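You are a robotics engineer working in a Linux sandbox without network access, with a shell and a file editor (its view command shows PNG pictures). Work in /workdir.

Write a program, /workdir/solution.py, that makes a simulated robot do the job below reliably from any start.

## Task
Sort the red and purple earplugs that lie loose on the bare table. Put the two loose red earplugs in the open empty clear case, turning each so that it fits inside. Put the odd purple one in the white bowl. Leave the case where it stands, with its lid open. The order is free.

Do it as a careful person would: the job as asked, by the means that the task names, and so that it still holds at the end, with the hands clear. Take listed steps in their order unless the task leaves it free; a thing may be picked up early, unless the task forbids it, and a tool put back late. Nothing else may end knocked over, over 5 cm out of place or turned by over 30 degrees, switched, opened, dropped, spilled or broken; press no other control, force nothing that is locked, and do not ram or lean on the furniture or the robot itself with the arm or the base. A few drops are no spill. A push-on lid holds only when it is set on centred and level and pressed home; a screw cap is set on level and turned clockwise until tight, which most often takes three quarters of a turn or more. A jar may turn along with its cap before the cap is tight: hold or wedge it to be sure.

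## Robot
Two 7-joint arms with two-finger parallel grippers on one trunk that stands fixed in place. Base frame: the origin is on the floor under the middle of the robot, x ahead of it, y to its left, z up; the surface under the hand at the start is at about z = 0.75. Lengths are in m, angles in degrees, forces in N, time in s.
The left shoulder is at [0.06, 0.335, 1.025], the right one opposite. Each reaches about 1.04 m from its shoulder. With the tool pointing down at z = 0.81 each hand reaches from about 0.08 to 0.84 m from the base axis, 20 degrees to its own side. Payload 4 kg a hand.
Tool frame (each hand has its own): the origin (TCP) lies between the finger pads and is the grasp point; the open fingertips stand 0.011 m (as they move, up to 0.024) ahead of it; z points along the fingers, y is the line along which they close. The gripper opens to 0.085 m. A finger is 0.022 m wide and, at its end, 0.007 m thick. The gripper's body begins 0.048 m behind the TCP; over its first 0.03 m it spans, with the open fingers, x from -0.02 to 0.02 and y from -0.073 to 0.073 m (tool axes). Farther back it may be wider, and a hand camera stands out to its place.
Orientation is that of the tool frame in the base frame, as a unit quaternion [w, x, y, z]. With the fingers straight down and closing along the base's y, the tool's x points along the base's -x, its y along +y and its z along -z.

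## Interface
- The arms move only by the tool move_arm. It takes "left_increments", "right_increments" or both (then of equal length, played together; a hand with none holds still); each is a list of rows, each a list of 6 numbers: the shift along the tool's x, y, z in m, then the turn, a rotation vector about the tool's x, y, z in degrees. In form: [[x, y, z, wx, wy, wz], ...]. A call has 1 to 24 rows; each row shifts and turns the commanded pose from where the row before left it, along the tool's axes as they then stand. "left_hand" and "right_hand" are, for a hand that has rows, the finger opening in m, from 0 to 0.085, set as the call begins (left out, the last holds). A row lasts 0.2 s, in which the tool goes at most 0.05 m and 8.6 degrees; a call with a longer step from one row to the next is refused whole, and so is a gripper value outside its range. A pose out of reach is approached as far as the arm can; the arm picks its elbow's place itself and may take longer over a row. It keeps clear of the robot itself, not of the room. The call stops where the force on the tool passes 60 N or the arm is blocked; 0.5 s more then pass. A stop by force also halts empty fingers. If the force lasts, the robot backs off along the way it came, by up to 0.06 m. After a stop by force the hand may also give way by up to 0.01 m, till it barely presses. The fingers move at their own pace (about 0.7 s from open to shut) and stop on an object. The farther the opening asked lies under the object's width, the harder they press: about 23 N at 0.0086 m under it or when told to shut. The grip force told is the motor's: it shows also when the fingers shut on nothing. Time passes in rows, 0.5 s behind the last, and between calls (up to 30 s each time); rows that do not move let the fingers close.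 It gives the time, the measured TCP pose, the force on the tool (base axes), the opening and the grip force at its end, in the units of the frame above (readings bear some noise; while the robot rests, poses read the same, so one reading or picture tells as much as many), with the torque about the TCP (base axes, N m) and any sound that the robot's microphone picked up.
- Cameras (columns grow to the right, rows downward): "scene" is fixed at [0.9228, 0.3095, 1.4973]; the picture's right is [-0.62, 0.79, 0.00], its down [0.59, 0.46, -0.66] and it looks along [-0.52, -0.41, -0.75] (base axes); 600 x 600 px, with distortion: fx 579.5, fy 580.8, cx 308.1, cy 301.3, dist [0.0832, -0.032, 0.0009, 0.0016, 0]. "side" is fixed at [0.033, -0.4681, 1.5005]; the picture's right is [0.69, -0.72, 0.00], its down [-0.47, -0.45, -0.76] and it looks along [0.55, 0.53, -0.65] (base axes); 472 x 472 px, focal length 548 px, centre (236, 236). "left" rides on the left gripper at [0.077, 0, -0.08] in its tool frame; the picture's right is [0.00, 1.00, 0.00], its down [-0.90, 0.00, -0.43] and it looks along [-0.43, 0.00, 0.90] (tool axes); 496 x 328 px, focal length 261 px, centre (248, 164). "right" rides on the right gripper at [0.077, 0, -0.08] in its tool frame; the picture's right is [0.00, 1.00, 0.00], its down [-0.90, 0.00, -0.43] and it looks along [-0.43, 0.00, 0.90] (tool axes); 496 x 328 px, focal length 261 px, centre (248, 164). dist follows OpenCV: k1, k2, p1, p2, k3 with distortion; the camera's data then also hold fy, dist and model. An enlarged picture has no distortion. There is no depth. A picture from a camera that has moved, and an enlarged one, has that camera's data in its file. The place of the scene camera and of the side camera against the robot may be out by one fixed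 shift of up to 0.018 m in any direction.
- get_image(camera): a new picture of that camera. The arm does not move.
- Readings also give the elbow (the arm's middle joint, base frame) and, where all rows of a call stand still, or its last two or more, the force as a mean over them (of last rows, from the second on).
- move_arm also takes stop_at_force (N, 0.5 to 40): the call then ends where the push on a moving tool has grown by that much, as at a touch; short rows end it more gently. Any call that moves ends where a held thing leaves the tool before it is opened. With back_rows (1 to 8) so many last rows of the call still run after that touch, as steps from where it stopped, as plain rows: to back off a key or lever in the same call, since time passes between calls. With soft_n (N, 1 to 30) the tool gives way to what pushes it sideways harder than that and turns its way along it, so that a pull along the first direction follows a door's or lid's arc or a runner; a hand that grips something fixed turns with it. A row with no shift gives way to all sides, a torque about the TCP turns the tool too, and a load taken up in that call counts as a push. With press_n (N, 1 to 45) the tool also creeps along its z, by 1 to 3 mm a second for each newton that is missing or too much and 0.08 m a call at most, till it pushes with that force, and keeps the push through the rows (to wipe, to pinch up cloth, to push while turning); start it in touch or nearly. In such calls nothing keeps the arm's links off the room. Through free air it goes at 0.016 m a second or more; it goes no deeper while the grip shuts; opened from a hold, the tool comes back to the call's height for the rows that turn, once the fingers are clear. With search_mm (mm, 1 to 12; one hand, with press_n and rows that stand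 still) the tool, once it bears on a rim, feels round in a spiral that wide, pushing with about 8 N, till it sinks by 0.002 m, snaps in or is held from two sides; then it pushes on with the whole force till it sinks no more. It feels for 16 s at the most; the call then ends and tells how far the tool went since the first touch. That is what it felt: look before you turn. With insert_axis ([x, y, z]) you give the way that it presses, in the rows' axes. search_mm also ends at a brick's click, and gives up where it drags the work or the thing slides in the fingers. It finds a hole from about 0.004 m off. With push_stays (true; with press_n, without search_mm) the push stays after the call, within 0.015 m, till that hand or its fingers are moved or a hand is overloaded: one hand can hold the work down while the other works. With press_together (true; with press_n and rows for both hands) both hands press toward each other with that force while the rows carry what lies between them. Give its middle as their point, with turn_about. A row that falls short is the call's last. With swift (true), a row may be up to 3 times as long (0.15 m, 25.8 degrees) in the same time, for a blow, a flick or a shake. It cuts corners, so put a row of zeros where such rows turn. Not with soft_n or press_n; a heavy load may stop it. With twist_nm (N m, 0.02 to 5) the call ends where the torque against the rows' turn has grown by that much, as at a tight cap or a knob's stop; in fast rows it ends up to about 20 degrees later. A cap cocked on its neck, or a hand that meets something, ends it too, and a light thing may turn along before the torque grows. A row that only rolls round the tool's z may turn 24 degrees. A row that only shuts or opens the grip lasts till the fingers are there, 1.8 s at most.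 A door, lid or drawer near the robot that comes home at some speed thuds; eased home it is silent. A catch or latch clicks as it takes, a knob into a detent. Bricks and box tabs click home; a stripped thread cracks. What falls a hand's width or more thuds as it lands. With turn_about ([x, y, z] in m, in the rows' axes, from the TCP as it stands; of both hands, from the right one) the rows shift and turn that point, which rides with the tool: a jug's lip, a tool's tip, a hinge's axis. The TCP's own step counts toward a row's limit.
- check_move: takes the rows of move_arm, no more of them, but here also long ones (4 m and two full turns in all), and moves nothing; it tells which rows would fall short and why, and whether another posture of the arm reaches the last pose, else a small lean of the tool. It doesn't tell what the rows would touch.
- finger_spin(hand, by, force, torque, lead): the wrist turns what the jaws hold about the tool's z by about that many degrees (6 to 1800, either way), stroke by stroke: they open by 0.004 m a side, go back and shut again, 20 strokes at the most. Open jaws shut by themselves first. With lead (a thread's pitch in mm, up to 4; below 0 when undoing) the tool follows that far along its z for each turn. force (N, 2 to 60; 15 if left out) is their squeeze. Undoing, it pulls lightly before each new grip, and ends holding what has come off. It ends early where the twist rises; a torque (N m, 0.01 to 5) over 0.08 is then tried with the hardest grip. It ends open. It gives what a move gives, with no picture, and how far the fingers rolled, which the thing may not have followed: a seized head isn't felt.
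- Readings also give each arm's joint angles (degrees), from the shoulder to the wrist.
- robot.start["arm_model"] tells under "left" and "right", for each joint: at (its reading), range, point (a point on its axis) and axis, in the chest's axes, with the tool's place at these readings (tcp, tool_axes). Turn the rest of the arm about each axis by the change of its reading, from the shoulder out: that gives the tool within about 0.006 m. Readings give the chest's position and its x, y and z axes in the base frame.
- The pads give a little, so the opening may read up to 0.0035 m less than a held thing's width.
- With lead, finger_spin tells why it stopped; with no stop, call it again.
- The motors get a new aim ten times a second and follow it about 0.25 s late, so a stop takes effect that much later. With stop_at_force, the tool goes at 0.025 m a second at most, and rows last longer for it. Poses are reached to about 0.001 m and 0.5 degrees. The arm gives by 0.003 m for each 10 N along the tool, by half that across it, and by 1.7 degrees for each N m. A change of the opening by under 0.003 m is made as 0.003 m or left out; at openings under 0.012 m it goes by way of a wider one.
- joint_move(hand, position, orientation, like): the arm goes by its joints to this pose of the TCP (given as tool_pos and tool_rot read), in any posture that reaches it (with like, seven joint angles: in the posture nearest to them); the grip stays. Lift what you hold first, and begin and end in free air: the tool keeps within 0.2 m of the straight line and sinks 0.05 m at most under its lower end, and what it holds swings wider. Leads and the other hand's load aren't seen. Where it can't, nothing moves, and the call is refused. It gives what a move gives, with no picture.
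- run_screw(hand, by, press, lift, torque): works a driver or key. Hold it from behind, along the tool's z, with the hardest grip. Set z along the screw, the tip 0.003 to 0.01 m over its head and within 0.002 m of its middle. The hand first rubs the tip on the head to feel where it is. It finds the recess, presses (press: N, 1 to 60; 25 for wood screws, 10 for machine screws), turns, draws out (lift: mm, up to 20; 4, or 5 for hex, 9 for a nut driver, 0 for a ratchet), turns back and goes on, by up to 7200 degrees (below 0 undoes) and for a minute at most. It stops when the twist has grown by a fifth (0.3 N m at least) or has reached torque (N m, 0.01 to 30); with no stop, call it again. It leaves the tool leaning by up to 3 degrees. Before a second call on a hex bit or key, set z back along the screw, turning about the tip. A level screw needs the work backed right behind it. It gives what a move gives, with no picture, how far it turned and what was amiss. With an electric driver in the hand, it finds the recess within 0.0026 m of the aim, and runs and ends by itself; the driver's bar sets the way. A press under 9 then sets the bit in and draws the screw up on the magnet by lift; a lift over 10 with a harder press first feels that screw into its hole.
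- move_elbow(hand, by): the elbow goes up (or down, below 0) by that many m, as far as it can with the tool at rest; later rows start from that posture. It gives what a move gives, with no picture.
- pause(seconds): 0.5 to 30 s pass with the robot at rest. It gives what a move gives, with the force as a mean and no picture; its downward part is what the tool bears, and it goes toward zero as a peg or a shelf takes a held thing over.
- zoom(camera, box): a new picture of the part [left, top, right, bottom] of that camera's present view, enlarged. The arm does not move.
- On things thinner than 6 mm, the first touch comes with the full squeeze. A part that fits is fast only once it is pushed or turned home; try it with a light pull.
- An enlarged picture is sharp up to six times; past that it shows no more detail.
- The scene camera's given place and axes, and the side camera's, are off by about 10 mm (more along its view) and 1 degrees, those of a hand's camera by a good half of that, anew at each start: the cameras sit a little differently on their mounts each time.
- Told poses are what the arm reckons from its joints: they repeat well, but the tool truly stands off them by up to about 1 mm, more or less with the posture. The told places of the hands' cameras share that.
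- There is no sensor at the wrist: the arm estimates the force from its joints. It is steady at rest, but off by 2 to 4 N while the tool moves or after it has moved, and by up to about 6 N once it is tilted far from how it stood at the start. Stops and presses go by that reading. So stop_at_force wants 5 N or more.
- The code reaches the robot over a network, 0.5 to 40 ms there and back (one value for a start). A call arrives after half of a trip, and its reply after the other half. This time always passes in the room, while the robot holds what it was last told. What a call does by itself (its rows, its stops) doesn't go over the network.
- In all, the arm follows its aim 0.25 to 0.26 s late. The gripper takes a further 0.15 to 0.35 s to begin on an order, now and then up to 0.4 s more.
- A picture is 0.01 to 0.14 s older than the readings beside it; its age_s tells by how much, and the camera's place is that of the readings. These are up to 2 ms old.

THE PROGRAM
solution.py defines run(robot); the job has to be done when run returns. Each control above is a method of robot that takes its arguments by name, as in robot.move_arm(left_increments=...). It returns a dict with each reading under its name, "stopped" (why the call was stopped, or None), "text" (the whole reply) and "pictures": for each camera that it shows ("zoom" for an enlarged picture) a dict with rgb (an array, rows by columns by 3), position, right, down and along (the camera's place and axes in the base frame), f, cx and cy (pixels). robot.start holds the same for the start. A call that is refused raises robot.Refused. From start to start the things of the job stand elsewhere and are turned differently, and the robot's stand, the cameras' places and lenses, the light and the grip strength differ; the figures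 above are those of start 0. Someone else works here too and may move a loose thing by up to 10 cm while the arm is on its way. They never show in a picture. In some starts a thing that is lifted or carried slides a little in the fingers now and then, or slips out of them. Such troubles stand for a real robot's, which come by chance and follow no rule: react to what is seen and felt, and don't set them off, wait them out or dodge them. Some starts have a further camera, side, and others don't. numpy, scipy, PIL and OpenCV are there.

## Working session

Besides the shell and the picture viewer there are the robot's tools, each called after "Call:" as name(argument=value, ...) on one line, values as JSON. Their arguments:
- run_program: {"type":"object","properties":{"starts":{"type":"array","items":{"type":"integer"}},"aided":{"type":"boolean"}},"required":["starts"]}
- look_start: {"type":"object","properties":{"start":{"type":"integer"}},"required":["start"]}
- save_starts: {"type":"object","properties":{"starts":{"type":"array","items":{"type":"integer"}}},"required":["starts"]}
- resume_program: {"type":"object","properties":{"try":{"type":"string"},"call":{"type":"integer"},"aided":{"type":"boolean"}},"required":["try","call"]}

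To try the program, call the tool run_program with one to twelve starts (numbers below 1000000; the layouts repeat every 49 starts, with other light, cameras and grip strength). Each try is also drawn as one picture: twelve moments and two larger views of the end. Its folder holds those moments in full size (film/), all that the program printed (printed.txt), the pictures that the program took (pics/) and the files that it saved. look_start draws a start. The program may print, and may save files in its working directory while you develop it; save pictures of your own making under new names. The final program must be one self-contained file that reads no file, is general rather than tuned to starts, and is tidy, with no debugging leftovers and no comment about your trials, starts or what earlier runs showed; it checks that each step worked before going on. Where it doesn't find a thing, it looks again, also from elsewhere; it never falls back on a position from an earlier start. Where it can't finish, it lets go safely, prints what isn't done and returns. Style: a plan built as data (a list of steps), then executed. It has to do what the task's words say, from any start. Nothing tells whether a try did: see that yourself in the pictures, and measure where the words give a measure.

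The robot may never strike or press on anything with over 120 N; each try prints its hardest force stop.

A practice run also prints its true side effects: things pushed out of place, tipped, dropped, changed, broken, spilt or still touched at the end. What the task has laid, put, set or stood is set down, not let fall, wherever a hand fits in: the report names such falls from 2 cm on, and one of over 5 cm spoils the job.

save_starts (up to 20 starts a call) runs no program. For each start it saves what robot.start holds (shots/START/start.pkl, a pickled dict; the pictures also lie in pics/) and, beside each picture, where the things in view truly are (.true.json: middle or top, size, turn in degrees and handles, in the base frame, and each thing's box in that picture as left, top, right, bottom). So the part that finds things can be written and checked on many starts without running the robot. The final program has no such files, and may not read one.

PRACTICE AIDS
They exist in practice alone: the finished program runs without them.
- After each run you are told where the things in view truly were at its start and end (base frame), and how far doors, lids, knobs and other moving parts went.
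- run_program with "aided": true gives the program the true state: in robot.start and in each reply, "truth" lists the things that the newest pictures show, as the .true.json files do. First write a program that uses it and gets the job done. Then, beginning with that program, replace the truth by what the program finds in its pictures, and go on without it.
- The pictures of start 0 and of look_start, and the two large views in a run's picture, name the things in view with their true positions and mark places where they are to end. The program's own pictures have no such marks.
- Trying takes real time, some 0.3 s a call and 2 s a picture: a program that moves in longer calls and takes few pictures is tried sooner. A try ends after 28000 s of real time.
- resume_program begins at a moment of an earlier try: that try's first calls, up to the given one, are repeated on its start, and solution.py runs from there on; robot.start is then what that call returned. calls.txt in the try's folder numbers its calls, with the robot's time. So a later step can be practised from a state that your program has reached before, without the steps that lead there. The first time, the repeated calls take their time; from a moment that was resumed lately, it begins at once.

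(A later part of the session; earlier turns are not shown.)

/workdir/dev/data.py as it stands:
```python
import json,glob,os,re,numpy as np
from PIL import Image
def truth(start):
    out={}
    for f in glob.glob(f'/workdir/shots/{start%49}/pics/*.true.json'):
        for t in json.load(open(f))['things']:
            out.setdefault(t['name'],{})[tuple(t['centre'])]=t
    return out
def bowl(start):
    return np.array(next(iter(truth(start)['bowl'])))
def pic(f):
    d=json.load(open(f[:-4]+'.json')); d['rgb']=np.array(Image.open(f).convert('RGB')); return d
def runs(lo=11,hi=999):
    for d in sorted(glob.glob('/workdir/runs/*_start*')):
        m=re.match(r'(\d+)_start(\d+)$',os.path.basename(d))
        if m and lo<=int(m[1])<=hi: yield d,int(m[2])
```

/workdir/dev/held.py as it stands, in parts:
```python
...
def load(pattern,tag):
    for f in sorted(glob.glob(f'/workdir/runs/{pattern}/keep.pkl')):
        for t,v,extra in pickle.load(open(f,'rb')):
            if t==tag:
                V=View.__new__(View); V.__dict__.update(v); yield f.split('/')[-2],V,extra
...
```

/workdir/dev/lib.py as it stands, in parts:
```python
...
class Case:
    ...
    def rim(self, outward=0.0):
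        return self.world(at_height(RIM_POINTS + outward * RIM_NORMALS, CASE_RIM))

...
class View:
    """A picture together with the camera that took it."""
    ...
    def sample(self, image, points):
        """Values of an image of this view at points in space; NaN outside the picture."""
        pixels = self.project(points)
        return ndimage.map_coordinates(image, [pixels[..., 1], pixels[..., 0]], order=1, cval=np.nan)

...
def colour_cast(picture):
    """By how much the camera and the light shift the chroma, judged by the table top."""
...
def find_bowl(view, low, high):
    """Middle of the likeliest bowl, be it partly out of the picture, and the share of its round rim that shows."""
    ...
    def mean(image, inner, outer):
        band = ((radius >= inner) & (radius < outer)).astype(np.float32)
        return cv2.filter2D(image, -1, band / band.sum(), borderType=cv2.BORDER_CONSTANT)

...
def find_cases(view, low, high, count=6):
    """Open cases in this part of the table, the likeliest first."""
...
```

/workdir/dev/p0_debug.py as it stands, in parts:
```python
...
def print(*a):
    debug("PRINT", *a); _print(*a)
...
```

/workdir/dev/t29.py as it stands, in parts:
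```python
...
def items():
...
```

Call:
run_program(starts=[12003,12111,12218,12330,12441,12547,12659,12766,12875,12984,13095,13201])

```text
start 12003: the program ran to its end; ended at 211 s after 110 calls; force stops 0; side effects: none; picture: runs/025_start12003/film.png
truly, at the start (base frame, m): earplug middle [0.624, -0.005, 0.755], turned -58.0 degrees; spare case middle [0.78, 0.089, 0.755], turned -80.0 degrees; earplug middle [0.66, 0.111, 0.755], turned 68.0 degrees; earplug middle [0.584, 0.163, 0.755], turned 80.0 degrees; bowl middle [0.559, -0.129, 0.773], turned -139.0 degrees; case lid middle [0.744, -0.113, 0.784], turned to -0.0 degrees (shut 0.0, open 170.0); case lid middle [0.746, -0.15, 0.784], turned to -0.0 degrees (shut 0.0, open 170.0); earplug middle [0.739, -0.152, 0.775], turned -79.0 degrees; earplug middle [0.744, -0.119, 0.775], turned 3.0 degrees; earplug middle [0.743, -0.106, 0.775], turned -177.0 degrees; earplug case middle [0.744, -0.113, 0.773], turned -90.0 degrees; earplug case middle [0.746, -0.15, 0.773], turned -172.0 degrees; case lid middle [0.744, -0.109, 0.766], turned to -0.0 degrees (shut 0.0, open 170.0); earplug middle [0.736, -0.111, 0.758], turned -81.0 degrees; earplug middle [0.752, -0.148, 0.775], turned 101.0 degrees; case lid middle [0.745, -0.146, 0.766], turned to -0.0 degrees (shut 0.0, open 170.0)
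truly, at the end (base frame, m): earplug middle [0.777, 0.096, 0.757], turned 11.0 degrees; spare case middle [0.78, 0.089, 0.755], turned -80.0 degrees; earplug middle [0.778, 0.08, 0.757], turned 9.0 degrees; earplug middle [0.56, -0.128, 0.762], turned -43.0 degrees; bowl middle [0.559, -0.129, 0.773], turned -139.0 degrees; jar lid middle [0.68, -0.45, 0.859], turned 180.0 degrees; knobbed jar middle [0.68, -0.45, 0.8], turned 180.0 degrees; sorting tray middle [0.63, 0.28, 0.761], turned -88.0 degrees
truly, parts that move: case lid turns from 0 (shut) to 170 (open) degrees: -0 at the start, -0 to -0 on the way, -0 at the end; case lid turns from 0 (shut) to 170 (open) degrees: -0 at the start, -0 to -0 on the way, -0 at the end; case lid turns from 0 (shut) to 170 (open) degrees: -0 at the start, -0 to -0 on the way, -0 at the end; case lid turns from 0 (shut) to 170 (open) degrees: -0 at the start, -0 to -0 on the way, -0 at the end; case lid turns from 0 (shut) to 170 (open) degrees: 145.3 at the start, 145.3 to 145.3 on the way, 145.3 at the end; case lid turns from 0 (shut) to 170 (open) degrees: 145.3 at the start, 145.3 to 145.3 on the way, 145.3 at the end; case lid turns from 0 (shut) to 170 (open) degrees: -0 at the start, -0 to -0 on the way, -0 at the end
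done: the purple earplug in the white bowl
done: the first red earplug in the case
done: the second red earplug in the case
done: the purple earplug still in the white bowl

start 12111: the program ran to its end; ended at 296 s after 148 calls; force stops 0; side effects: none; picture: runs/025_start12111/film.png
truly, at the start (base frame, m): earplug middle [0.552, -0.248, 0.755], turned -169.0 degrees; spare case middle [0.604, 0.003, 0.755], turned -112.0 degrees; earplug middle [0.787, 0.087, 0.755], turned 105.0 degrees; earplug middle [0.482, 0.188, 0.755], turned -165.0 degrees; bowl middle [0.486, -0.146, 0.773], turned 19.0 degrees; case lid middle [0.694, -0.163, 0.784], turned to -0.0 degrees (shut 0.0, open 170.0); case lid middle [0.695, -0.2, 0.784], turned to -0.0 degrees (shut 0.0, open 170.0); earplug middle [0.689, -0.202, 0.775], turned -79.0 degrees; earplug middle [0.694, -0.17, 0.775], turned 3.0 degrees; earplug middle [0.693, -0.156, 0.775], turned -177.0 degrees; earplug case middle [0.694, -0.163, 0.773], turned -90.0 degrees; case lid middle [0.637, -0.011, 0.767], turned to 145.3 degrees (shut 0.0, open 170.0); earplug case middle [0.695, -0.2, 0.773], turned -172.0 degrees; case lid middle [0.694, -0.159, 0.766], turned to -0.0 degrees (shut 0.0, open 170.0); earplug middle [0.702, -0.199, 0.775], turned 101.0 degrees; earplug middle [0.686, -0.161, 0.758], turned -81.0 degrees
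truly, at the end (base frame, m): earplug middle [0.602, -0.005, 0.757], turned 159.0 degrees; spare case middle [0.604, 0.003, 0.755], turned -112.0 degrees; earplug middle [0.607, 0.008, 0.757], turned 158.0 degrees; earplug middle [0.488, -0.149, 0.762], turned 132.0 degrees; bowl middle [0.486, -0.146, 0.773], turned 19.0 degrees; jar lid middle [0.63, -0.5, 0.859], turned 180.0 degrees; spare zip bag middle [0.577, 0.503, 0.751]; knobbed jar middle [0.63, -0.5, 0.8], turned 180.0 degrees; sorting tray middle [0.58, 0.23, 0.761], turned -88.0 degrees; kitchen scale tare button middle [0.729, 0.445, 0.769], slid to -0.0 (shut 0.0, open 0.002)
truly, parts that move: case lid turns from 0 (shut) to 170 (open) degrees: -0 at the start, -0 to -0 on the way, -0 at the end; case lid turns from 0 (shut) to 170 (open) degrees: -0 at the start, -0 to -0 on the way, -0 at the end; case lid turns from 0 (shut) to 170 (open) degrees: 145.3 at the start, 145.3 to 145.4 on the way, 145.4 at the end; case lid turns from 0 (shut) to 170 (open) degrees: -0 at the start, -0 to -0 on the way, -0 at the end; kitchen scale tare button slides from 0 (shut) to 2 (open) mm: -0 at the start, -0 to -0 on the way, -0 at the end; case lid turns from 0 (shut) to 170 (open) degrees: 145.3 at the start, 145.3 to 145.4 on the way, 145.4 at the end; case lid turns from 0 (shut) to 170 (open) degrees: -0 at the start, -0 to -0 on the way, -0 at the end; case lid turns from 0 (shut) to 170 (open) degrees: -0 at the start, -0 to -0 on the way, -0 at the end
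done: the purple earplug in the white bowl
done: the first red earplug in the case
done: the second red earplug in the case
done: the purple earplug still in the white bowl

start 12218: the program ran to its end; ended at 217 s after 112 calls; force stops 0; side effects: none; picture: runs/025_start12218/film.png
truly, at the start (base frame, m): earplug middle [0.861, -0.061, 0.755], turned -28.0 degrees; spare case middle [0.477, 0.059, 0.755], turned 162.0 degrees; earplug middle [0.509, 0.117, 0.755], turned 80.0 degrees; earplug middle [0.476, 0.189, 0.755], turned 165.0 degrees; bowl middle [0.477, -0.091, 0.773], turned 19.0 degrees; sorting tray middle [0.58, 0.28, 0.761], turned -88.0 degrees; case lid middle [0.466, 0.025, 0.767], turned to 145.3 degrees (shut 0.0, open 170.0); case lid middle [0.695, -0.15, 0.784], turned to -0.0 degrees (shut 0.0, open 170.0); earplug middle [0.689, -0.152, 0.775], turned -79.0 degrees; case lid middle [0.694, -0.113, 0.784], turned to -0.0 degrees (shut 0.0, open 170.0); earplug middle [0.694, -0.12, 0.775], turned 3.0 degrees; earplug case middle [0.695, -0.15, 0.773], turned -172.0 degrees; earplug middle [0.693, -0.106, 0.775], turned -177.0 degrees; earplug middle [0.702, -0.149, 0.775], turned 101.0 degrees; earplug case middle [0.694, -0.113, 0.773], turned -90.0 degrees; case lid middle [0.697, -0.187, 0.766], turned to -0.0 degrees (shut 0.0, open 170.0)
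truly, at the end (base frame, m): earplug middle [0.483, 0.055, 0.757], turned 72.0 degrees; spare case middle [0.477, 0.059, 0.755], turned 162.0 degrees; earplug middle [0.47, 0.059, 0.757], turned 72.0 degrees; earplug middle [0.478, -0.093, 0.762], turned 134.0 degrees; bowl middle [0.477, -0.091, 0.773], turned 19.0 degrees; jar lid middle [0.63, -0.45, 0.859], turned 180.0 degrees; spare zip bag middle [0.577, 0.553, 0.751]; knobbed jar middle [0.63, -0.45, 0.8], turned 180.0 degrees; sorting tray middle [0.58, 0.28, 0.761], turned -88.0 degrees; kitchen scale tare button middle [0.729, 0.495, 0.769], slid to -0.0 (shut 0.0, open 0.002)
truly, parts that move: case lid turns from 0 (shut) to 170 (open) degrees: 145.3 at the start, 145.3 to 145.4 on the way, 145.4 at the end; case lid turns from 0 (shut) to 170 (open) degrees: -0 at the start, -0 to -0 on the way, -0 at the end; case lid turns from 0 (shut) to 170 (open) degrees: -0 at the start, -0 to -0 on the way, -0 at the end; case lid turns from 0 (shut) to 170 (open) degrees: -0 at the start, -0 to -0 on the way, -0 at the end; kitchen scale tare button slides from 0 (shut) to 2 (open) mm: -0 at the start, -0 to -0 on the way, -0 at the end; case lid turns from 0 (shut) to 170 (open) degrees: 145.3 at the start, 145.3 to 145.4 on the way, 145.4 at the end; case lid turns from 0 (shut) to 170 (open) degrees: -0 at the start, -0 to -0 on the way, -0 at the end; case lid turns from 0 (shut) to 170 (open) degrees: -0 at the start, -0 to -0 on the way, -0 at the end
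done: the purple earplug in the white bowl
done: the first red earplug in the case
done: the second red earplug in the case
done: the purple earplug still in the white bowl

start 12330: the program ran to its end; ended at 213 s after 110 calls; force stops 0; side effects: none; picture: runs/025_start12330/film.png
truly, at the start (base frame, m): earplug middle [0.582, 0.0, 0.755], turned -47.0 degrees; spare case middle [0.545, -0.113, 0.755], turned 114.0 degrees; earplug middle [0.647, 0.151, 0.755], turned 138.0 degrees; earplug middle [0.819, 0.131, 0.755], turned 49.0 degrees; bowl middle [0.608, -0.258, 0.773], turned -150.0 degrees; case lid middle [0.512, -0.128, 0.767], turned to 145.3 degrees (shut 0.0, open 170.0); sorting tray middle [0.63, 0.28, 0.761], turned -88.0 degrees; jar lid middle [0.68, -0.45, 0.859], turned 180.0 degrees; case lid middle [0.745, -0.15, 0.784], turned to -0.0 degrees (shut 0.0, open 170.0); earplug middle [0.739, -0.152, 0.775], turned -79.0 degrees; case lid middle [0.744, -0.113, 0.784], turned to -0.0 degrees (shut 0.0, open 170.0); earplug case middle [0.745, -0.15, 0.773], turned -172.0 degrees; case lid middle [0.747, -0.187, 0.766], turned to -0.0 degrees (shut 0.0, open 170.0); earplug middle [0.741, -0.189, 0.758], turned -80.0 degrees; earplug middle [0.752, -0.149, 0.775], turned 101.0 degrees; earplug middle [0.744, -0.12, 0.775], turned 3.0 degrees
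truly, at the end (base frame, m): earplug middle [0.541, -0.107, 0.757], turned 24.0 degrees; spare case middle [0.545, -0.113, 0.755], turned 114.0 degrees; earplug middle [0.55, -0.118, 0.757], turned -157.0 degrees; earplug middle [0.606, -0.257, 0.762], turned -46.0 degrees; bowl middle [0.608, -0.258, 0.773], turned -150.0 degrees; jar lid middle [0.68, -0.45, 0.859], turned 180.0 degrees; knobbed jar middle [0.68, -0.45, 0.8], turned 180.0 degrees; sorting tray middle [0.63, 0.28, 0.761], turned -88.0 degrees; case lid middle [0.512, -0.128, 0.767], turned to 145.4 degrees (shut 0.0, open 170.0)
truly, parts that move: case lid turns from 0 (shut) to 170 (open) degrees: 145.3 at the start, 145.3 to 145.4 on the way, 145.4 at the end; case lid turns from 0 (shut) to 170 (open) degrees: -0 at the start, -0 to -0 on the way, -0 at the end; case lid turns from 0 (shut) to 170 (open) degrees: -0 at the start, -0 to -0 on the way, -0 at the end; case lid turns from 0 (shut) to 170 (open) degrees: -0 at the start, -0 to -0 on the way, -0 at the end; case lid turns from 0 (shut) to 170 (open) degrees: -0 at the start, -0 to -0 on the way, -0 at the end; case lid turns from 0 (shut) to 170 (open) degrees: 145.3 at the start, -0 to 145.4 on the way, 145.4 at the end; case lid turns from 0 (shut) to 170 (open) degrees: -0 at the start, -0 to -0 on the way, -0 at the end; case lid turns from 0 (shut) to 170 (open) degrees: -0 at the start, -0 to -0 on the way, -0 at the end
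done: the purple earplug in the white bowl
done: the first red earplug in the case
done: the second red earplug in the case
done: the purple earplug still in the white bowl

start 12441: the program ran to its end; ended at 296 s after 142 calls; force stops 0; side effects: none; picture: runs/025_start12441/film.png
truly, at the start (base frame, m): earplug middle [0.857, -0.057, 0.755], turned 118.0 degrees; spare case middle [0.51, -0.011, 0.755], turned 51.0 degrees; earplug middle [0.701, 0.102, 0.755], turned 89.0 degrees; earplug middle [0.763, 0.069, 0.755], turned -158.0 degrees; bowl middle [0.484, -0.326, 0.773], turned 117.0 degrees; case lid middle [0.482, 0.012, 0.767], turned to 145.3 degrees (shut 0.0, open 170.0); sorting tray middle [0.58, 0.23, 0.761], turned -88.0 degrees; case lid middle [0.696, -0.2, 0.784], turned to -0.0 degrees (shut 0.0, open 170.0); case lid middle [0.694, -0.163, 0.784], turned to -0.0 degrees (shut 0.0, open 170.0); earplug middle [0.689, -0.202, 0.775], turned -79.0 degrees; earplug middle [0.694, -0.169, 0.775], turned 3.0 degrees; earplug middle [0.693, -0.156, 0.775], turned -177.0 degrees; earplug case middle [0.696, -0.2, 0.773], turned -172.0 degrees; earplug case middle [0.694, -0.163, 0.773], turned -90.0 degrees; earplug middle [0.702, -0.198, 0.775], turned 101.0 degrees; case lid middle [0.695, -0.196, 0.766], turned to -0.0 degrees (shut 0.0, open 170.0)
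truly, at the end (base frame, m): earplug middle [0.516, -0.007, 0.757], turned 141.0 degrees; spare case middle [0.511, -0.013, 0.755], turned 51.0 degrees; earplug middle [0.504, -0.017, 0.757], turned -38.0 degrees; earplug middle [0.486, -0.328, 0.762], turned 123.0 degrees; bowl middle [0.484, -0.326, 0.773], turned 117.0 degrees; jar lid middle [0.63, -0.5, 0.859], turned 180.0 degrees; spare zip bag middle [0.577, 0.503, 0.751]; knobbed jar middle [0.63, -0.5, 0.8], turned 180.0 degrees; sorting tray middle [0.58, 0.23, 0.761], turned -88.0 degrees
truly, parts that move: case lid turns from 0 (shut) to 170 (open) degrees: 145.3 at the start, 145.3 to 145.3 on the way, 145.3 at the end; case lid turns from 0 (shut) to 170 (open) degrees: -0 at the start, -0 to -0 on the way, -0 at the end; case lid turns from 0 (shut) to 170 (open) degrees: -0 at the start, -0 to -0 on the way, -0 at the end; case lid turns from 0 (shut) to 170 (open) degrees: -0 at the start, -0 to -0 on the way, -0 at the end; kitchen scale tare button slides from 0 (shut) to 2 (open) mm: -0 at the start, -0 to -0 on the way, -0 at the end; case lid turns from 0 (shut) to 170 (open) degrees: -0 at the start, -0 to 145.9 on the way, 145.9 at the end; case lid turns from 0 (shut) to 170 (open) degrees: -0 at the start, -0 to -0 on the way, -0 at the end; case lid turns from 0 (shut) to 170 (open) degrees: -0 at the start, -0 to -0 on the way, -0 at the end
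done: the purple earplug in the white bowl
done: the first red earplug in the case
done: the second red earplug in the case
done: the purple earplug still in the white bowl

start 12547: the program ran to its end; ended at 1770 s after 1063 calls; force stops 0; side effects: none; picture: runs/025_start12547/film.png
truly, at the start (base frame, m): earplug middle [0.515, -0.113, 0.755], turned -82.0 degrees; spare case middle [0.563, -0.133, 0.755], turned -69.0 degrees; earplug middle [0.837, 0.22, 0.755], turned 16.0 degrees; earplug middle [0.68, 0.354, 0.755], turned 138.0 degrees; bowl middle [0.492, -0.244, 0.773], turned -7.0 degrees; jar lid middle [0.63, -0.4, 0.859], turned 180.0 degrees; case lid middle [0.596, -0.121, 0.767], turned to 145.3 degrees (shut 0.0, open 170.0); sorting tray middle [0.58, 0.33, 0.761], turned -88.0 degrees; knobbed jar middle [0.63, -0.4, 0.8], turned 180.0 degrees; case lid middle [0.695, -0.1, 0.784], turned to -0.0 degrees (shut 0.0, open 170.0); earplug middle [0.689, -0.102, 0.775], turned -79.0 degrees; case lid middle [0.697, -0.137, 0.766], turned to -0.0 degrees (shut 0.0, open 170.0); earplug middle [0.691, -0.139, 0.758], turned -80.0 degrees; earplug case middle [0.696, -0.1, 0.773], turned -172.0 degrees; earplug middle [0.702, -0.099, 0.775], turned 101.0 degrees; earplug case middle [0.697, -0.138, 0.756], turned -173.0 degrees
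truly, at the end (base frame, m): earplug middle [0.539, -0.001, 0.755], turned 0.0 degrees; spare case middle [0.563, -0.133, 0.755], turned -69.0 degrees; earplug middle [0.837, 0.22, 0.755], turned 16.0 degrees; earplug middle [0.493, -0.246, 0.762], turned 127.0 degrees; bowl middle [0.492, -0.244, 0.773], turned -7.0 degrees; jar lid middle [0.63, -0.4, 0.859], turned 180.0 degrees; knobbed jar middle [0.63, -0.4, 0.8], turned 180.0 degrees; spare zip bag middle [0.577, 0.603, 0.751]; sorting tray middle [0.58, 0.33, 0.761], turned -88.0 degrees
truly, parts that move: case lid turns from 0 (shut) to 170 (open) degrees: 145.3 at the start, 145.3 to 145.3 on the way, 145.3 at the end; case lid turns from 0 (shut) to 170 (open) degrees: -0 at the start, -0 to -0 on the way, -0 at the end; case lid turns from 0 (shut) to 170 (open) degrees: -0 at the start, -0 to -0 on the way, -0 at the end; kitchen scale tare button slides from 0 (shut) to 2 (open) mm: -0 at the start, -0 to -0 on the way, -0 at the end; case lid turns from 0 (shut) to 170 (open) degrees: -0 at the start, -0 to -0 on the way, -0 at the end; case lid turns from 0 (shut) to 170 (open) degrees: -0 at the start, -0 to -0 on the way, -0 at the end
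done: the purple earplug in the white bowl
NOT DONE: the first red earplug in the case
NOT DONE: the second red earplug in the case
done: the purple earplug still in the white bowl

start 12659: the program ran to its end; ended at 220 s after 110 calls; force stops 0; side effects: none; picture: runs/025_start12659/film.png
truly, at the start (base frame, m): earplug middle [0.861, -0.061, 0.755], turned -28.0 degrees; spare case middle [0.477, 0.059, 0.755], turned 162.0 degrees; earplug middle [0.509, 0.117, 0.755], turned 80.0 degrees; earplug middle [0.476, 0.189, 0.755], turned 165.0 degrees; bowl middle [0.477, -0.091, 0.773], turned 19.0 degrees; sorting tray middle [0.58, 0.28, 0.761], turned -88.0 degrees; case lid middle [0.694, -0.113, 0.784], turned to -0.0 degrees (shut 0.0, open 170.0); case lid middle [0.695, -0.15, 0.784], turned to -0.0 degrees (shut 0.0, open 170.0); earplug middle [0.689, -0.152, 0.775], turned -79.0 degrees; earplug middle [0.694, -0.12, 0.775], turned 3.0 degrees; earplug middle [0.693, -0.106, 0.775], turned -177.0 degrees; earplug case middle [0.694, -0.113, 0.773], turned -90.0 degrees; earplug case middle [0.695, -0.15, 0.773], turned -172.0 degrees; earplug middle [0.702, -0.149, 0.775], turned 101.0 degrees; case lid middle [0.695, -0.146, 0.766], turned to -0.0 degrees (shut 0.0, open 170.0); case lid middle [0.694, -0.109, 0.766], turned to -0.0 degrees (shut 0.0, open 170.0)
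truly, at the end (base frame, m): earplug middle [0.478, 0.056, 0.757], turned 75.0 degrees; spare case middle [0.477, 0.059, 0.755], turned 162.0 degrees; earplug middle [0.468, 0.06, 0.757], turned 73.0 degrees; earplug middle [0.476, -0.095, 0.762], turned 136.0 degrees; bowl middle [0.477, -0.091, 0.773], turned 19.0 degrees; jar lid middle [0.63, -0.45, 0.859], turned 180.0 degrees; spare zip bag middle [0.577, 0.553, 0.751]; knobbed jar middle [0.63, -0.45, 0.8], turned 180.0 degrees; sorting tray middle [0.58, 0.28, 0.761], turned -88.0 degrees
truly, parts that move: case lid turns from 0 (shut) to 170 (open) degrees: -0 at the start, -0 to -0 on the way, -0 at the end; case lid turns from 0 (shut) to 170 (open) degrees: -0 at the start, -0 to -0 on the way, -0 at the end; case lid turns from 0 (shut) to 170 (open) degrees: -0 at the start, -0 to -0 on the way, -0 at the end; case lid turns from 0 (shut) to 170 (open) degrees: -0 at the start, -0 to -0 on the way, -0 at the end; case lid turns from 0 (shut) to 170 (open) degrees: 145.3 at the start, 145.3 to 145.4 on the way, 145.4 at the end; case lid turns from 0 (shut) to 170 (open) degrees: 145.3 at the start, 145.3 to 145.4 on the way, 145.4 at the end; case lid turns from 0 (shut) to 170 (open) degrees: -0 at the start, -0 to -0 on the way, -0 at the end; case lid turns from 0 (shut) to 170 (open) degrees: -0 at the start, -0 to -0 on the way, -0 at the end
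done: the purple earplug in the white bowl
done: the first red earplug in the case
done: the second red earplug in the case
done: the purple earplug still in the white bowl

start 12766: the program ran to its end; ended at 254 s after 130 calls; force stops 0; side effects: none; picture: runs/025_start12766/film.png
truly, at the start (base frame, m): earplug middle [0.79, -0.063, 0.755], turned -100.0 degrees; spare case middle [0.751, -0.011, 0.755], turned 20.0 degrees; earplug middle [0.631, 0.095, 0.755], turned -94.0 degrees; earplug middle [0.525, 0.229, 0.755], turned 77.0 degrees; bowl middle [0.599, -0.202, 0.773], turned -143.0 degrees; sorting tray middle [0.63, 0.23, 0.761], turned -88.0 degrees; spare zip bag middle [0.627, 0.503, 0.751]; earplug middle [0.805, 0.241, 0.76]; earplug middle [0.816, 0.286, 0.76]; earplug middle [0.814, 0.195, 0.76]; kitchen scale tare button middle [0.779, 0.445, 0.769], slid to -0.0 (shut 0.0, open 0.002); case lid middle [0.739, 0.022, 0.767], turned to 145.3 degrees (shut 0.0, open 170.0)
truly, at the end (base frame, m): earplug middle [0.756, -0.008, 0.757], turned 112.0 degrees; spare case middle [0.751, -0.011, 0.755], turned 20.0 degrees; earplug middle [0.745, -0.016, 0.757], turned 111.0 degrees; earplug middle [0.6, -0.201, 0.762], turned -45.0 degrees; bowl middle [0.599, -0.202, 0.773], turned -143.0 degrees; spare zip bag middle [0.627, 0.503, 0.751]; knobbed jar middle [0.68, -0.5, 0.8], turned 180.0 degrees; sorting tray middle [0.63, 0.23, 0.761], turned -88.0 degrees
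truly, parts that move: kitchen scale tare button slides from 0 (shut) to 2 (open) mm: -0 at the start, -0 to -0 on the way, -0 at the end; case lid turns from 0 (shut) to 170 (open) degrees: 145.3 at the start, 145.3 to 145.3 on the way, 145.3 at the end; case lid turns from 0 (shut) to 170 (open) degrees: -0 at the start, -0 to -0 on the way, -0 at the end; case lid turns from 0 (shut) to 170 (open) degrees: -0 at the start, -0 to -0 on the way, -0 at the end; case lid turns from 0 (shut) to 170 (open) degrees: -0 at the start, -0 to -0 on the way, -0 at the end; case lid turns from 0 (shut) to 170 (open) degrees: -0 at the start, -0 to -0 on the way, -0 at the end; case lid turns from 0 (shut) to 170 (open) degrees: 145.3 at the start, 145.3 to 145.3 on the way, 145.3 at the end; case lid turns from 0 (shut) to 170 (open) degrees: -0 at the start, -0 to -0 on the way, -0 at the end
done: the purple earplug in the white bowl
done: the first red earplug in the case
done: the second red earplug in the case
done: the purple earplug still in the white bowl

start 12875: the program ran to its end; ended at 307 s after 152 calls; force stops 0; side effects: none; picture: runs/025_start12875/film.png
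truly, at the start (base frame, m): earplug middle [0.885, 0.075, 0.755], turned 172.0 degrees; spare case middle [0.791, -0.026, 0.755], turned -109.0 degrees; earplug middle [0.924, 0.12, 0.755], turned 91.0 degrees; earplug middle [0.737, 0.276, 0.755], turned 113.0 degrees; bowl middle [0.585, -0.072, 0.773], turned 80.0 degrees; sorting tray middle [0.63, 0.28, 0.761], turned -88.0 degrees; case lid middle [0.746, -0.15, 0.784], turned to -0.0 degrees (shut 0.0, open 170.0); case lid middle [0.744, -0.113, 0.784], turned to -0.0 degrees (shut 0.0, open 170.0); earplug middle [0.739, -0.152, 0.775], turned -79.0 degrees; earplug middle [0.744, -0.119, 0.775], turned 3.0 degrees; earplug middle [0.743, -0.106, 0.775], turned -177.0 degrees; earplug case middle [0.746, -0.15, 0.773], turned -172.0 degrees; earplug case middle [0.744, -0.113, 0.773], turned -90.0 degrees; earplug middle [0.752, -0.148, 0.775], turned 101.0 degrees
truly, at the end (base frame, m): earplug middle [0.789, -0.033, 0.757], turned 162.0 degrees; spare case middle [0.791, -0.026, 0.755], turned -109.0 degrees; earplug middle [0.791, -0.017, 0.757], turned -12.0 degrees; earplug middle [0.585, -0.074, 0.762], turned 142.0 degrees; bowl middle [0.585, -0.072, 0.773], turned 80.0 degrees; jar lid middle [0.68, -0.45, 0.859], turned 180.0 degrees; knobbed jar middle [0.68, -0.45, 0.8], turned 180.0 degrees; sorting tray middle [0.63, 0.28, 0.761], turned -88.0 degrees
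truly, parts that move: case lid turns from 0 (shut) to 170 (open) degrees: -0 at the start, -0 to -0 on the way, -0 at the end; case lid turns from 0 (shut) to 170 (open) degrees: -0 at the start, -0 to -0 on the way, -0 at the end; kitchen scale tare button slides from 0 (shut) to 2 (open) mm: -0 at the start, -0 to -0 on the way, -0 at the end; case lid turns from 0 (shut) to 170 (open) degrees: 145.3 at the start, 145.3 to 145.3 on the way, 145.3 at the end; case lid turns from 0 (shut) to 170 (open) degrees: -0 at the start, -0 to -0 on the way, -0 at the end; case lid turns from 0 (shut) to 170 (open) degrees: 145.3 at the start, 145.3 to 145.3 on the way, 145.3 at the end; case lid turns from 0 (shut) to 170 (open) degrees: -0 at the start, -0 to -0 on the way, -0 at the end; case lid turns from 0 (shut) to 170 (open) degrees: -0 at the start, -0 to -0 on the way, -0 at the end
the second red earplug in the case: the left hand was stopped: stopped in row 17 (left hand): the held thing left the tool; the commanded pose is now the measured one
done: the purple earplug in the white bowl
done: the first red earplug in the case
done: the second red earplug in the case
done: the purple earplug still in the white bowl

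start 12984: the program ran to its end; ended at 298 s after 155 calls; force stops 0; side effects: none; picture: runs/025_start12984/film.png
truly, at the start (base frame, m): earplug middle [0.82, -0.033, 0.755], turned -176.0 degrees; spare case middle [0.66, 0.026, 0.755], turned 26.0 degrees; earplug middle [0.739, 0.171, 0.755], turned 153.0 degrees; earplug middle [0.537, 0.282, 0.755], turned 32.0 degrees; bowl middle [0.531, -0.088, 0.773], turned -62.0 degrees; case lid middle [0.645, 0.058, 0.767], turned to 145.3 degrees (shut 0.0, open 170.0); case lid middle [0.744, -0.113, 0.784], turned to -0.0 degrees (shut 0.0, open 170.0); sorting tray middle [0.63, 0.28, 0.761], turned -88.0 degrees; case lid middle [0.745, -0.15, 0.784], turned to -0.0 degrees (shut 0.0, open 170.0); earplug middle [0.739, -0.152, 0.775], turned -79.0 degrees; earplug middle [0.744, -0.12, 0.775], turned 3.0 degrees; earplug middle [0.743, -0.106, 0.775], turned -177.0 degrees; earplug case middle [0.744, -0.113, 0.773], turned -90.0 degrees; earplug case middle [0.745, -0.15, 0.773], turned -172.0 degrees; case lid middle [0.744, -0.109, 0.766], turned to -0.0 degrees (shut 0.0, open 170.0); earplug middle [0.736, -0.111, 0.758], turned -81.0 degrees
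truly, at the end (base frame, m): earplug middle [0.653, 0.023, 0.757], turned 119.0 degrees; spare case middle [0.66, 0.026, 0.755], turned 26.0 degrees; earplug middle [0.667, 0.026, 0.757], turned 114.0 degrees; earplug middle [0.527, -0.084, 0.762], turned -41.0 degrees; bowl middle [0.531, -0.088, 0.773], turned -62.0 degrees; jar lid middle [0.68, -0.45, 0.859], turned 180.0 degrees; spare zip bag middle [0.627, 0.553, 0.751]; knobbed jar middle [0.68, -0.45, 0.8], turned 180.0 degrees; sorting tray middle [0.63, 0.28, 0.761], turned -88.0 degrees
truly, parts that move: case lid turns from 0 (shut) to 170 (open) degrees: 145.3 at the start, 145.3 to 145.4 on the way, 145.4 at the end; case lid turns from 0 (shut) to 170 (open) degrees: -0 at the start, -0 to -0 on the way, -0 at the end; case lid turns from 0 (shut) to 170 (open) degrees: -0 at the start, -0 to -0 on the way, -0 at the end; case lid turns from 0 (shut) to 170 (open) degrees: -0 at the start, -0 to -0 on the way, -0 at the end; case lid turns from 0 (shut) to 170 (open) degrees: 145.3 at the start, 145.3 to 145.4 on the way, 145.4 at the end; case lid turns from 0 (shut) to 170 (open) degrees: -0 at the start, -0 to -0 on the way, -0 at the end; case lid turns from 0 (shut) to 170 (open) degrees: -0 at the start, -0 to -0 on the way, -0 at the end; case lid turns from 0 (shut) to 170 (open) degrees: -0 at the start, -0 to -0 on the way, -0 at the end
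the first red earplug in the case: the right hand was stopped: stopped in row 3 (right hand): the held thing left the tool; the commanded pose is now the measured one
done: the purple earplug in the white bowl
done: the first red earplug in the case
done: the second red earplug in the case
done: the purple earplug still in the white bowl

start 13095: the program ran to its end; ended at 328 s after 167 calls; force stops 0; side effects: none; picture: runs/025_start13095/film.png
truly, at the start (base frame, m): earplug middle [0.775, -0.038, 0.755], turned 161.0 degrees; spare case middle [0.677, -0.053, 0.755], turned 11.0 degrees; earplug middle [0.682, 0.184, 0.755], turned 29.0 degrees; earplug middle [0.71, 0.102, 0.755], turned -107.0 degrees; bowl middle [0.531, 0.031, 0.773], turned 25.0 degrees; sorting tray middle [0.58, 0.23, 0.761], turned -88.0 degrees; case lid middle [0.695, -0.2, 0.784], turned to -0.0 degrees (shut 0.0, open 170.0); case lid middle [0.694, -0.163, 0.784], turned to -0.0 degrees (shut 0.0, open 170.0); earplug middle [0.689, -0.202, 0.775], turned -79.0 degrees; earplug middle [0.694, -0.17, 0.775], turned 3.0 degrees; earplug middle [0.693, -0.156, 0.775], turned -177.0 degrees; earplug case middle [0.695, -0.2, 0.773], turned -172.0 degrees; earplug middle [0.702, -0.199, 0.775], turned 101.0 degrees; earplug case middle [0.694, -0.163, 0.773], turned -90.0 degrees; case lid middle [0.695, -0.196, 0.766], turned to -0.0 degrees (shut 0.0, open 170.0); case lid middle [0.694, -0.159, 0.766], turned to -0.0 degrees (shut 0.0, open 170.0)
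truly, at the end (base frame, m): earplug middle [0.684, -0.053, 0.757], turned 100.0 degrees; spare case middle [0.677, -0.053, 0.755], turned 11.0 degrees; earplug middle [0.67, -0.052, 0.757], turned -80.0 degrees; earplug middle [0.531, 0.032, 0.762], turned 147.0 degrees; bowl middle [0.531, 0.031, 0.773], turned 25.0 degrees; jar lid middle [0.63, -0.5, 0.859], turned 180.0 degrees; spare zip bag middle [0.577, 0.503, 0.751]; knobbed jar middle [0.63, -0.5, 0.8], turned 180.0 degrees; sorting tray middle [0.58, 0.23, 0.761], turned -88.0 degrees
truly, parts that move: case lid turns from 0 (shut) to 170 (open) degrees: -0 at the start, -0 to -0 on the way, -0 at the end; case lid turns from 0 (shut) to 170 (open) degrees: -0 at the start, -0 to -0 on the way, -0 at the end; case lid turns from 0 (shut) to 170 (open) degrees: -0 at the start, -0 to -0 on the way, -0 at the end; case lid turns from 0 (shut) to 170 (open) degrees: -0 at the start, -0 to -0 on the way, -0 at the end; case lid turns from 0 (shut) to 170 (open) degrees: 145.3 at the start, 145.3 to 145.4 on the way, 145.4 at the end; case lid turns from 0 (shut) to 170 (open) degrees: 145.3 at the start, 145.3 to 145.4 on the way, 145.4 at the end; case lid turns from 0 (shut) to 170 (open) degrees: -0 at the start, -0 to -0 on the way, -0 at the end; case lid turns from 0 (shut) to 170 (open) degrees: -0 at the start, -0 to -0 on the way, -0 at the end
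the second red earplug in the case: the right hand was stopped: stopped in row 4 (right hand): the held thing left the tool; the commanded pose is now the measured one
done: the purple earplug in the white bowl
done: the first red earplug in the case
done: the second red earplug in the case
done: the purple earplug still in the white bowl

start 13201: the program ran to its end; ended at 325 s after 166 calls; force stops 0; side effects: none; picture: runs/025_start13201/film.png
truly, at the start (base frame, m): earplug middle [0.678, 0.005, 0.755], turned 154.0 degrees; spare case middle [0.535, -0.013, 0.755], turned 36.0 degrees; earplug middle [0.786, 0.115, 0.755], turned 124.0 degrees; earplug middle [0.476, 0.323, 0.755], turned 98.0 degrees; bowl middle [0.477, -0.266, 0.773], turned -119.0 degrees; case lid middle [0.696, -0.15, 0.784], turned to -0.0 degrees (shut 0.0, open 170.0); earplug middle [0.689, -0.152, 0.775], turned -79.0 degrees; case lid middle [0.694, -0.113, 0.784], turned to -0.0 degrees (shut 0.0, open 170.0); earplug case middle [0.696, -0.15, 0.773], turned -172.0 degrees; earplug middle [0.702, -0.148, 0.775], turned 101.0 degrees; earplug middle [0.694, -0.119, 0.775], turned 3.0 degrees; case lid middle [0.697, -0.187, 0.766], turned to -0.0 degrees (shut 0.0, open 170.0); case lid middle [0.695, -0.146, 0.766], turned to -0.0 degrees (shut 0.0, open 170.0); earplug middle [0.693, -0.106, 0.775], turned -177.0 degrees; earplug middle [0.691, -0.189, 0.758], turned -80.0 degrees; earplug case middle [0.694, -0.113, 0.773], turned -90.0 degrees
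truly, at the end (base frame, m): earplug middle [0.543, -0.011, 0.757], turned 126.0 degrees; spare case middle [0.535, -0.013, 0.755], turned 36.0 degrees; earplug middle [0.531, -0.019, 0.757], turned 128.0 degrees; earplug middle [0.48, -0.268, 0.762], turned 124.0 degrees; bowl middle [0.477, -0.266, 0.773], turned -119.0 degrees; jar lid middle [0.63, -0.45, 0.859], turned 180.0 degrees; spare zip bag middle [0.577, 0.553, 0.751]; knobbed jar middle [0.63, -0.45, 0.8], turned 180.0 degrees; sorting tray middle [0.58, 0.28, 0.761], turned -88.0 degrees; kitchen scale tare button middle [0.729, 0.495, 0.769], slid to -0.0 (shut 0.0, open 0.002)
truly, parts that move: case lid turns from 0 (shut) to 170 (open) degrees: -0 at the start, -0 to -0 on the way, -0 at the end; case lid turns from 0 (shut) to 170 (open) degrees: -0 at the start, -0 to -0 on the way, -0 at the end; case lid turns from 0 (shut) to 170 (open) degrees: -0 at the start, -0 to -0 on the way, -0 at the end; case lid turns from 0 (shut) to 170 (open) degrees: -0 at the start, -0 to -0 on the way, -0 at the end; kitchen scale tare button slides from 0 (shut) to 2 (open) mm: -0 at the start, -0 to -0 on the way, -0 at the end; case lid turns from 0 (shut) to 170 (open) degrees: 145.3 at the start, 145.3 to 145.4 on the way, 145.4 at the end; case lid turns from 0 (shut) to 170 (open) degrees: -0 at the start, -0 to -0 on the way, -0 at the end; case lid turns from 0 (shut) to 170 (open) degrees: 145.3 at the start, 145.3 to 145.4 on the way, 145.4 at the end
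the purple earplug in the white bowl: the left hand was stopped: stopped in row 3 (left hand): the held thing left the tool; the commanded pose is now the measured one
done: the purple earplug in the white bowl
done: the first red earplug in the case
done: the second red earplug in the case
done: the purple earplug still in the white bowl
```

View /workdir/runs/025_start12547/film.png

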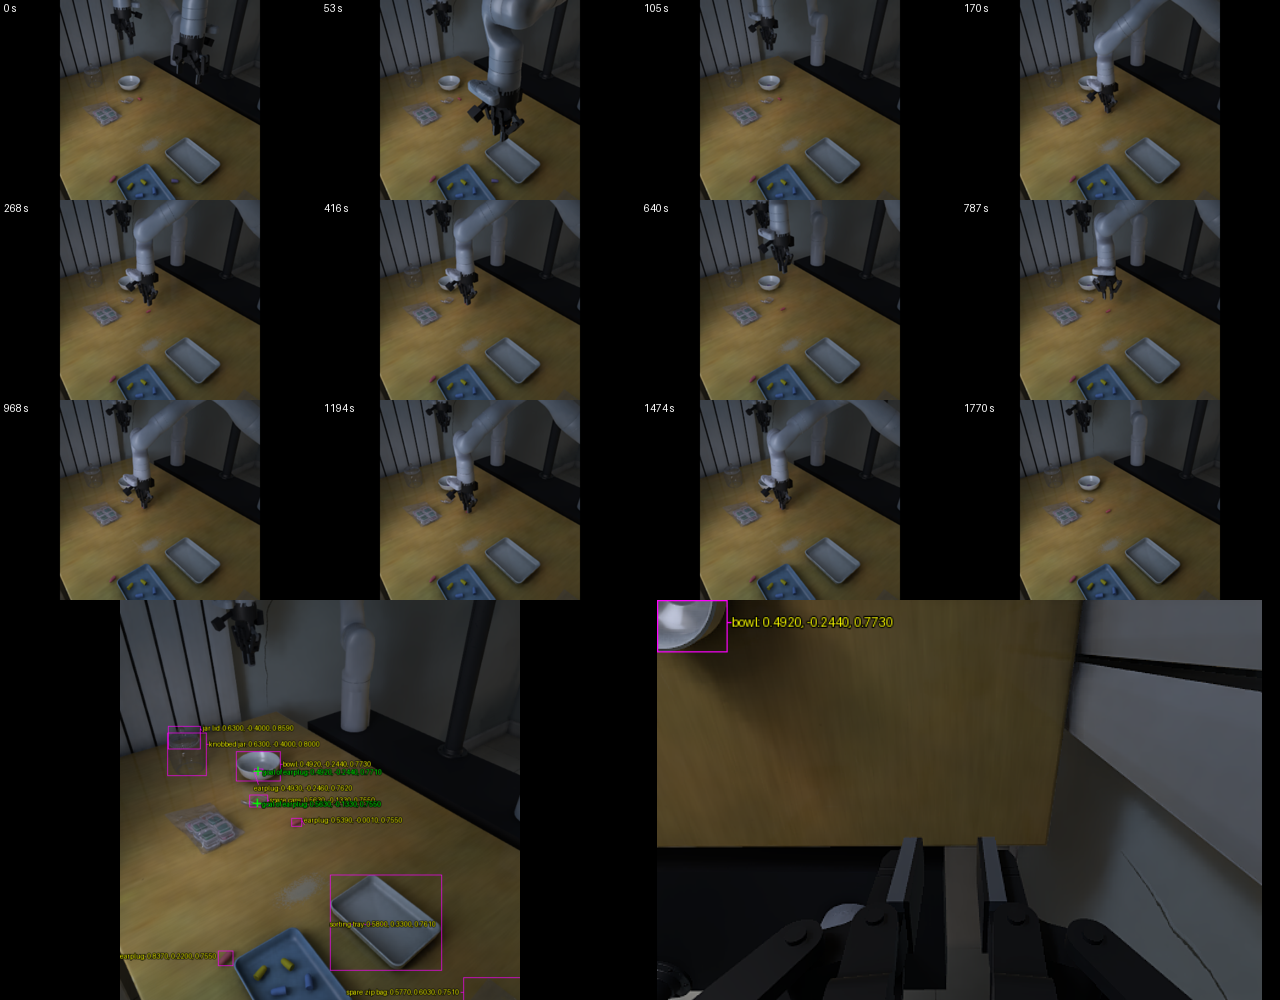

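```bash
cd /workdir; ls runs/025_start12547/pics/*.png | head -60 | xargs -n1 basename | tr '\n' ' '; cat > dev/t37.py <<'E'
import sys; sys.path.insert(0,'/workdir/dev')
from data import *
import lib as L
d='/workdir/runs/025_start12547/pics/'
for f in sorted(glob.glob(d+'*_scene.png')+glob.glob(d+'*_side.png')):
    P=pic(f); v=L.View(P,L.colour_cast(P))
    print(f[-14:],np.round(v.cast,2),[(c.centre[:2].round(3).tolist(),round(c.score,3)) for c in L.find_cases(v,*L.WORK_AREA)[:8]])
E
python3 dev/t37.py
```

```text
000_left.png 000_right.png 000_scene.png 000_side.png 007_scene.png 008_side.png 011_left.png 013_zoom.png 015_zoom.png 018_zoom.png 020_zoom.png 022_zoom.png 025_zoom.png 027_zoom.png 030_left.png 034_left.png 036_zoom.png 039_zoom.png 043_zoom.png 052_left.png 060_left.png 065_right.png 072_left.png 074_zoom.png 077_zoom.png 081_zoom.png 094_left.png 098_left.png 1002_left.png 1004_zoom.png 1006_zoom.png 1009_zoom.png 100_zoom.png 1020_left.png 1023_left.png 1025_zoom.png 1027_zoom.png 102_zoom.png 1030_zoom.png 1041_left.png 1044_left.png 1046_zoom.png 1048_zoom.png 1052_zoom.png 1063_left.png 1066_left.png 1068_zoom.png 106_zoom.png 1070_zoom.png 1073_zoom.png 1084_left.png 1087_left.png 1089_zoom.png 1091_zoom.png 1094_zoom.png 1106_left.png 1109_left.png 1111_zoom.png 1113_zoom.png 1116_zoom.png /000_scene.png [-0.03  0.06] [([0.975, 0.165], np.float64(0.012)), ([0.974, 0.133], np.float64(0.012)), ([0.941, 0.134], np.float64(0.012)), ([0.975, 0.165], np.float64(0.011)), ([0.942, 0.157], np.float64(0.011)), ([0.557, -0.121], np.float64(0.009)), ([0.942, 0.155], np.float64(0.009)), ([0.974, 0.132], np.float64(0.006))]
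s/000_side.png [0.02 0.  ] [([0.877, -0.112], np.float64(0.033)), ([0.551, -0.107], np.float64(0.028)), ([0.551, -0.105], np.float64(0.017)), ([0.778, -0.025], np.float64(0.017)), ([0.551, -0.106], np.float64(0.016)), ([0.551, -0.106], np.float64(0.015)), ([0.74, -0.032], np.float64(0.012)), ([0.87, -0.1], np.float64(0.011))]
/007_scene.png [-0.03  0.06] [([0.941, 0.128], np.float64(0.014)), ([0.941, 0.144], np.float64(0.014)), ([0.974, 0.136], np.float64(0.012)), ([0.974, 0.15], np.float64(0.01)), ([0.942, 0.152], np.float64(0.01)), ([0.942, 0.152], np.float64(0.008)), ([0.974, 0.151], np.float64(0.008)), ([0.941, 0.144], np.float64(0.006))]
s/008_side.png [0.02 0.  ] [([0.55, -0.106], np.float64(0.027)), ([0.623, -0.106], np.float64(0.019)), ([0.551, -0.105], np.float64(0.017)), ([0.551, -0.105], np.float64(0.017)), ([0.551, -0.106], np.float64(0.015)), ([0.622, -0.102], np.float64(0.005)), ([0.591, -0.117], np.float64(0.005)), ([0.621, -0.103], np.float64(0.005))]
```

```bash
cd /workdir; cat > dev/t38.py <<'E'
import sys,pickle; sys.path.insert(0,'/workdir/dev')
from data import *
import lib as L, cv2
from multiprocessing import Pool
cv2.setNumThreads(1)
def one(a):
    d,s=a; T=truth(s); o=dict(s=s,d=d,bowl=bowl(s),case=np.array(next(iter(T['spare case']))) if 'spare case' in T else None)
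    for cam in ('scene','side'):
        fs=sorted(glob.glob(d+f'/pics/0*_{cam}.png'))
        if len(fs)<2: continue
        P=pic(fs[1]); v=L.View(P,L.colour_cast(P))
        cs=L.find_cases(v,*L.WORK_AREA,count=12)
        o[cam]=dict(cases=[(c.centre,c.score,float(np.nan_to_num(v.sample(v.wood,c.rim(.012)),nan=.5).mean()),float(np.nan_to_num(v.sample(v.wood,c.rim(.03)),nan=.5).mean())) for c in cs],bowl=L.find_bowl(v,*L.WORK_AREA))
    return o
if __name__=='__main__':
    rs=list({s:(d,s) for d,s in runs(13)}.values())
    with Pool(2) as p: res=p.map(one,rs,1)
    pickle.dump(res,open('/workdir/dev/t38.pkl','wb'))
E
time python3 dev/t38.py; cat > dev/t39.py <<'E'
import pickle,numpy as np,collections
res=[o for o in pickle.load(open('/workdir/dev/t38.pkl','rb')) if o['case'] is not None and 'scene' in o]
g=lambda a,b:np.hypot(*(a-b)[:2])
print(len(res),sum('side' in o for o in res))
def leads(items):
    out=[]
    for p,s,*_ in items:
        if s>0.003 and all(g(p,q)>.05 for q in out): out.append(p)
    return out
def rank(ls,t): return next((i for i,p in enumerate(ls) if g(p,t)<.09),-1)
for name,f in (('scene then side',lambda o:o['scene']['cases'][:6]+o['side']['cases'][:6]),('merged',lambda o:sorted(o['scene']['cases']+o['side']['cases'],key=lambda c:-c[1])),('scene only',lambda o:o['scene']['cases']),('scene only top6',lambda o:o['scene']['cases'][:6])):
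    print(name,sorted(collections.Counter(rank(leads(f(o)),o['case']) for o in res).items()),'n leads',np.percentile([len(leads(f(o))) for o in res],[50,90,100]))
for o in res:
    if rank(leads(o['scene']['cases']),o['case'])!=0: print(o['s'],o['case'][:2],[(c[0][:2].round(2).tolist(),round(float(c[1]),3),round(c[2],2),round(c[3],2)) for c in o['scene']['cases'][:2]],[(round(float(c[1]),3),round(c[2],2),round(c[3],2)) for c in o['scene']['cases'] if g(c[0],o['case'])<.06][:1])
for cam in('scene','side'): print(cam,'bowl wrong',[(o['s'],round(o[cam]['bowl'][1],2)) for o in res if g(o[cam]['bowl'][0],o['bowl'])>.09],'min true score',np.sort([round(o[cam]['bowl'][1],2) for o in res if g(o[cam]['bowl'][0],o['bowl'])<.09])[:8])
E
python3 dev/t39.py
```

```text
83 83
scene then side [(0, 79), (1, 4)] n leads [3. 4. 6.]
merged [(0, 81), (1, 1), (2, 1)] n leads [ 5.  7. 10.]
scene only [(-1, 1), (0, 79), (1, 3)] n leads [2. 4. 7.]
scene only top6 [(-1, 2), (0, 79), (1, 2)] n leads [1.  2.8 3. ]
21 [ 0.689 -0.043] [([0.95, -0.06], 0.025, 1.0, 0.75), ([0.69, -0.03], 0.025, 0.75, 0.9)] [(0.025, 0.75, 0.9)]
494956 [ 0.676 -0.046] [([0.29, 0.26], 0.012, 0.67, 0.64), ([0.29, 0.23], 0.004, 0.66, 0.65)] []
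5138 [ 0.756 -0.023] [([0.94, -0.58], 0.039, 0.94, 0.55), ([0.76, -0.02], 0.036, 0.88, 0.88)] [(0.036, 0.88, 0.88)]
12547 [ 0.563 -0.133] [([0.94, 0.13], 0.014, 0.86, 0.84), ([0.94, 0.14], 0.014, 0.91, 0.84)] [(0.009, 0.81, 0.98)]
scene bowl wrong [] min true score [0.5  0.54 0.55 0.57 0.58 0.58 0.59 0.59]
side bowl wrong [(30, 0.32), (39, 0.12), (42, 0.36), (5138, 0.2), (5336, 0.25), (7268, 0.2)] min true score [0.39 0.48 0.48 0.5  0.51 0.51 0.55 0.57]
real	7m31.641s
user	14m9.801s
sys	0m16.422s
```

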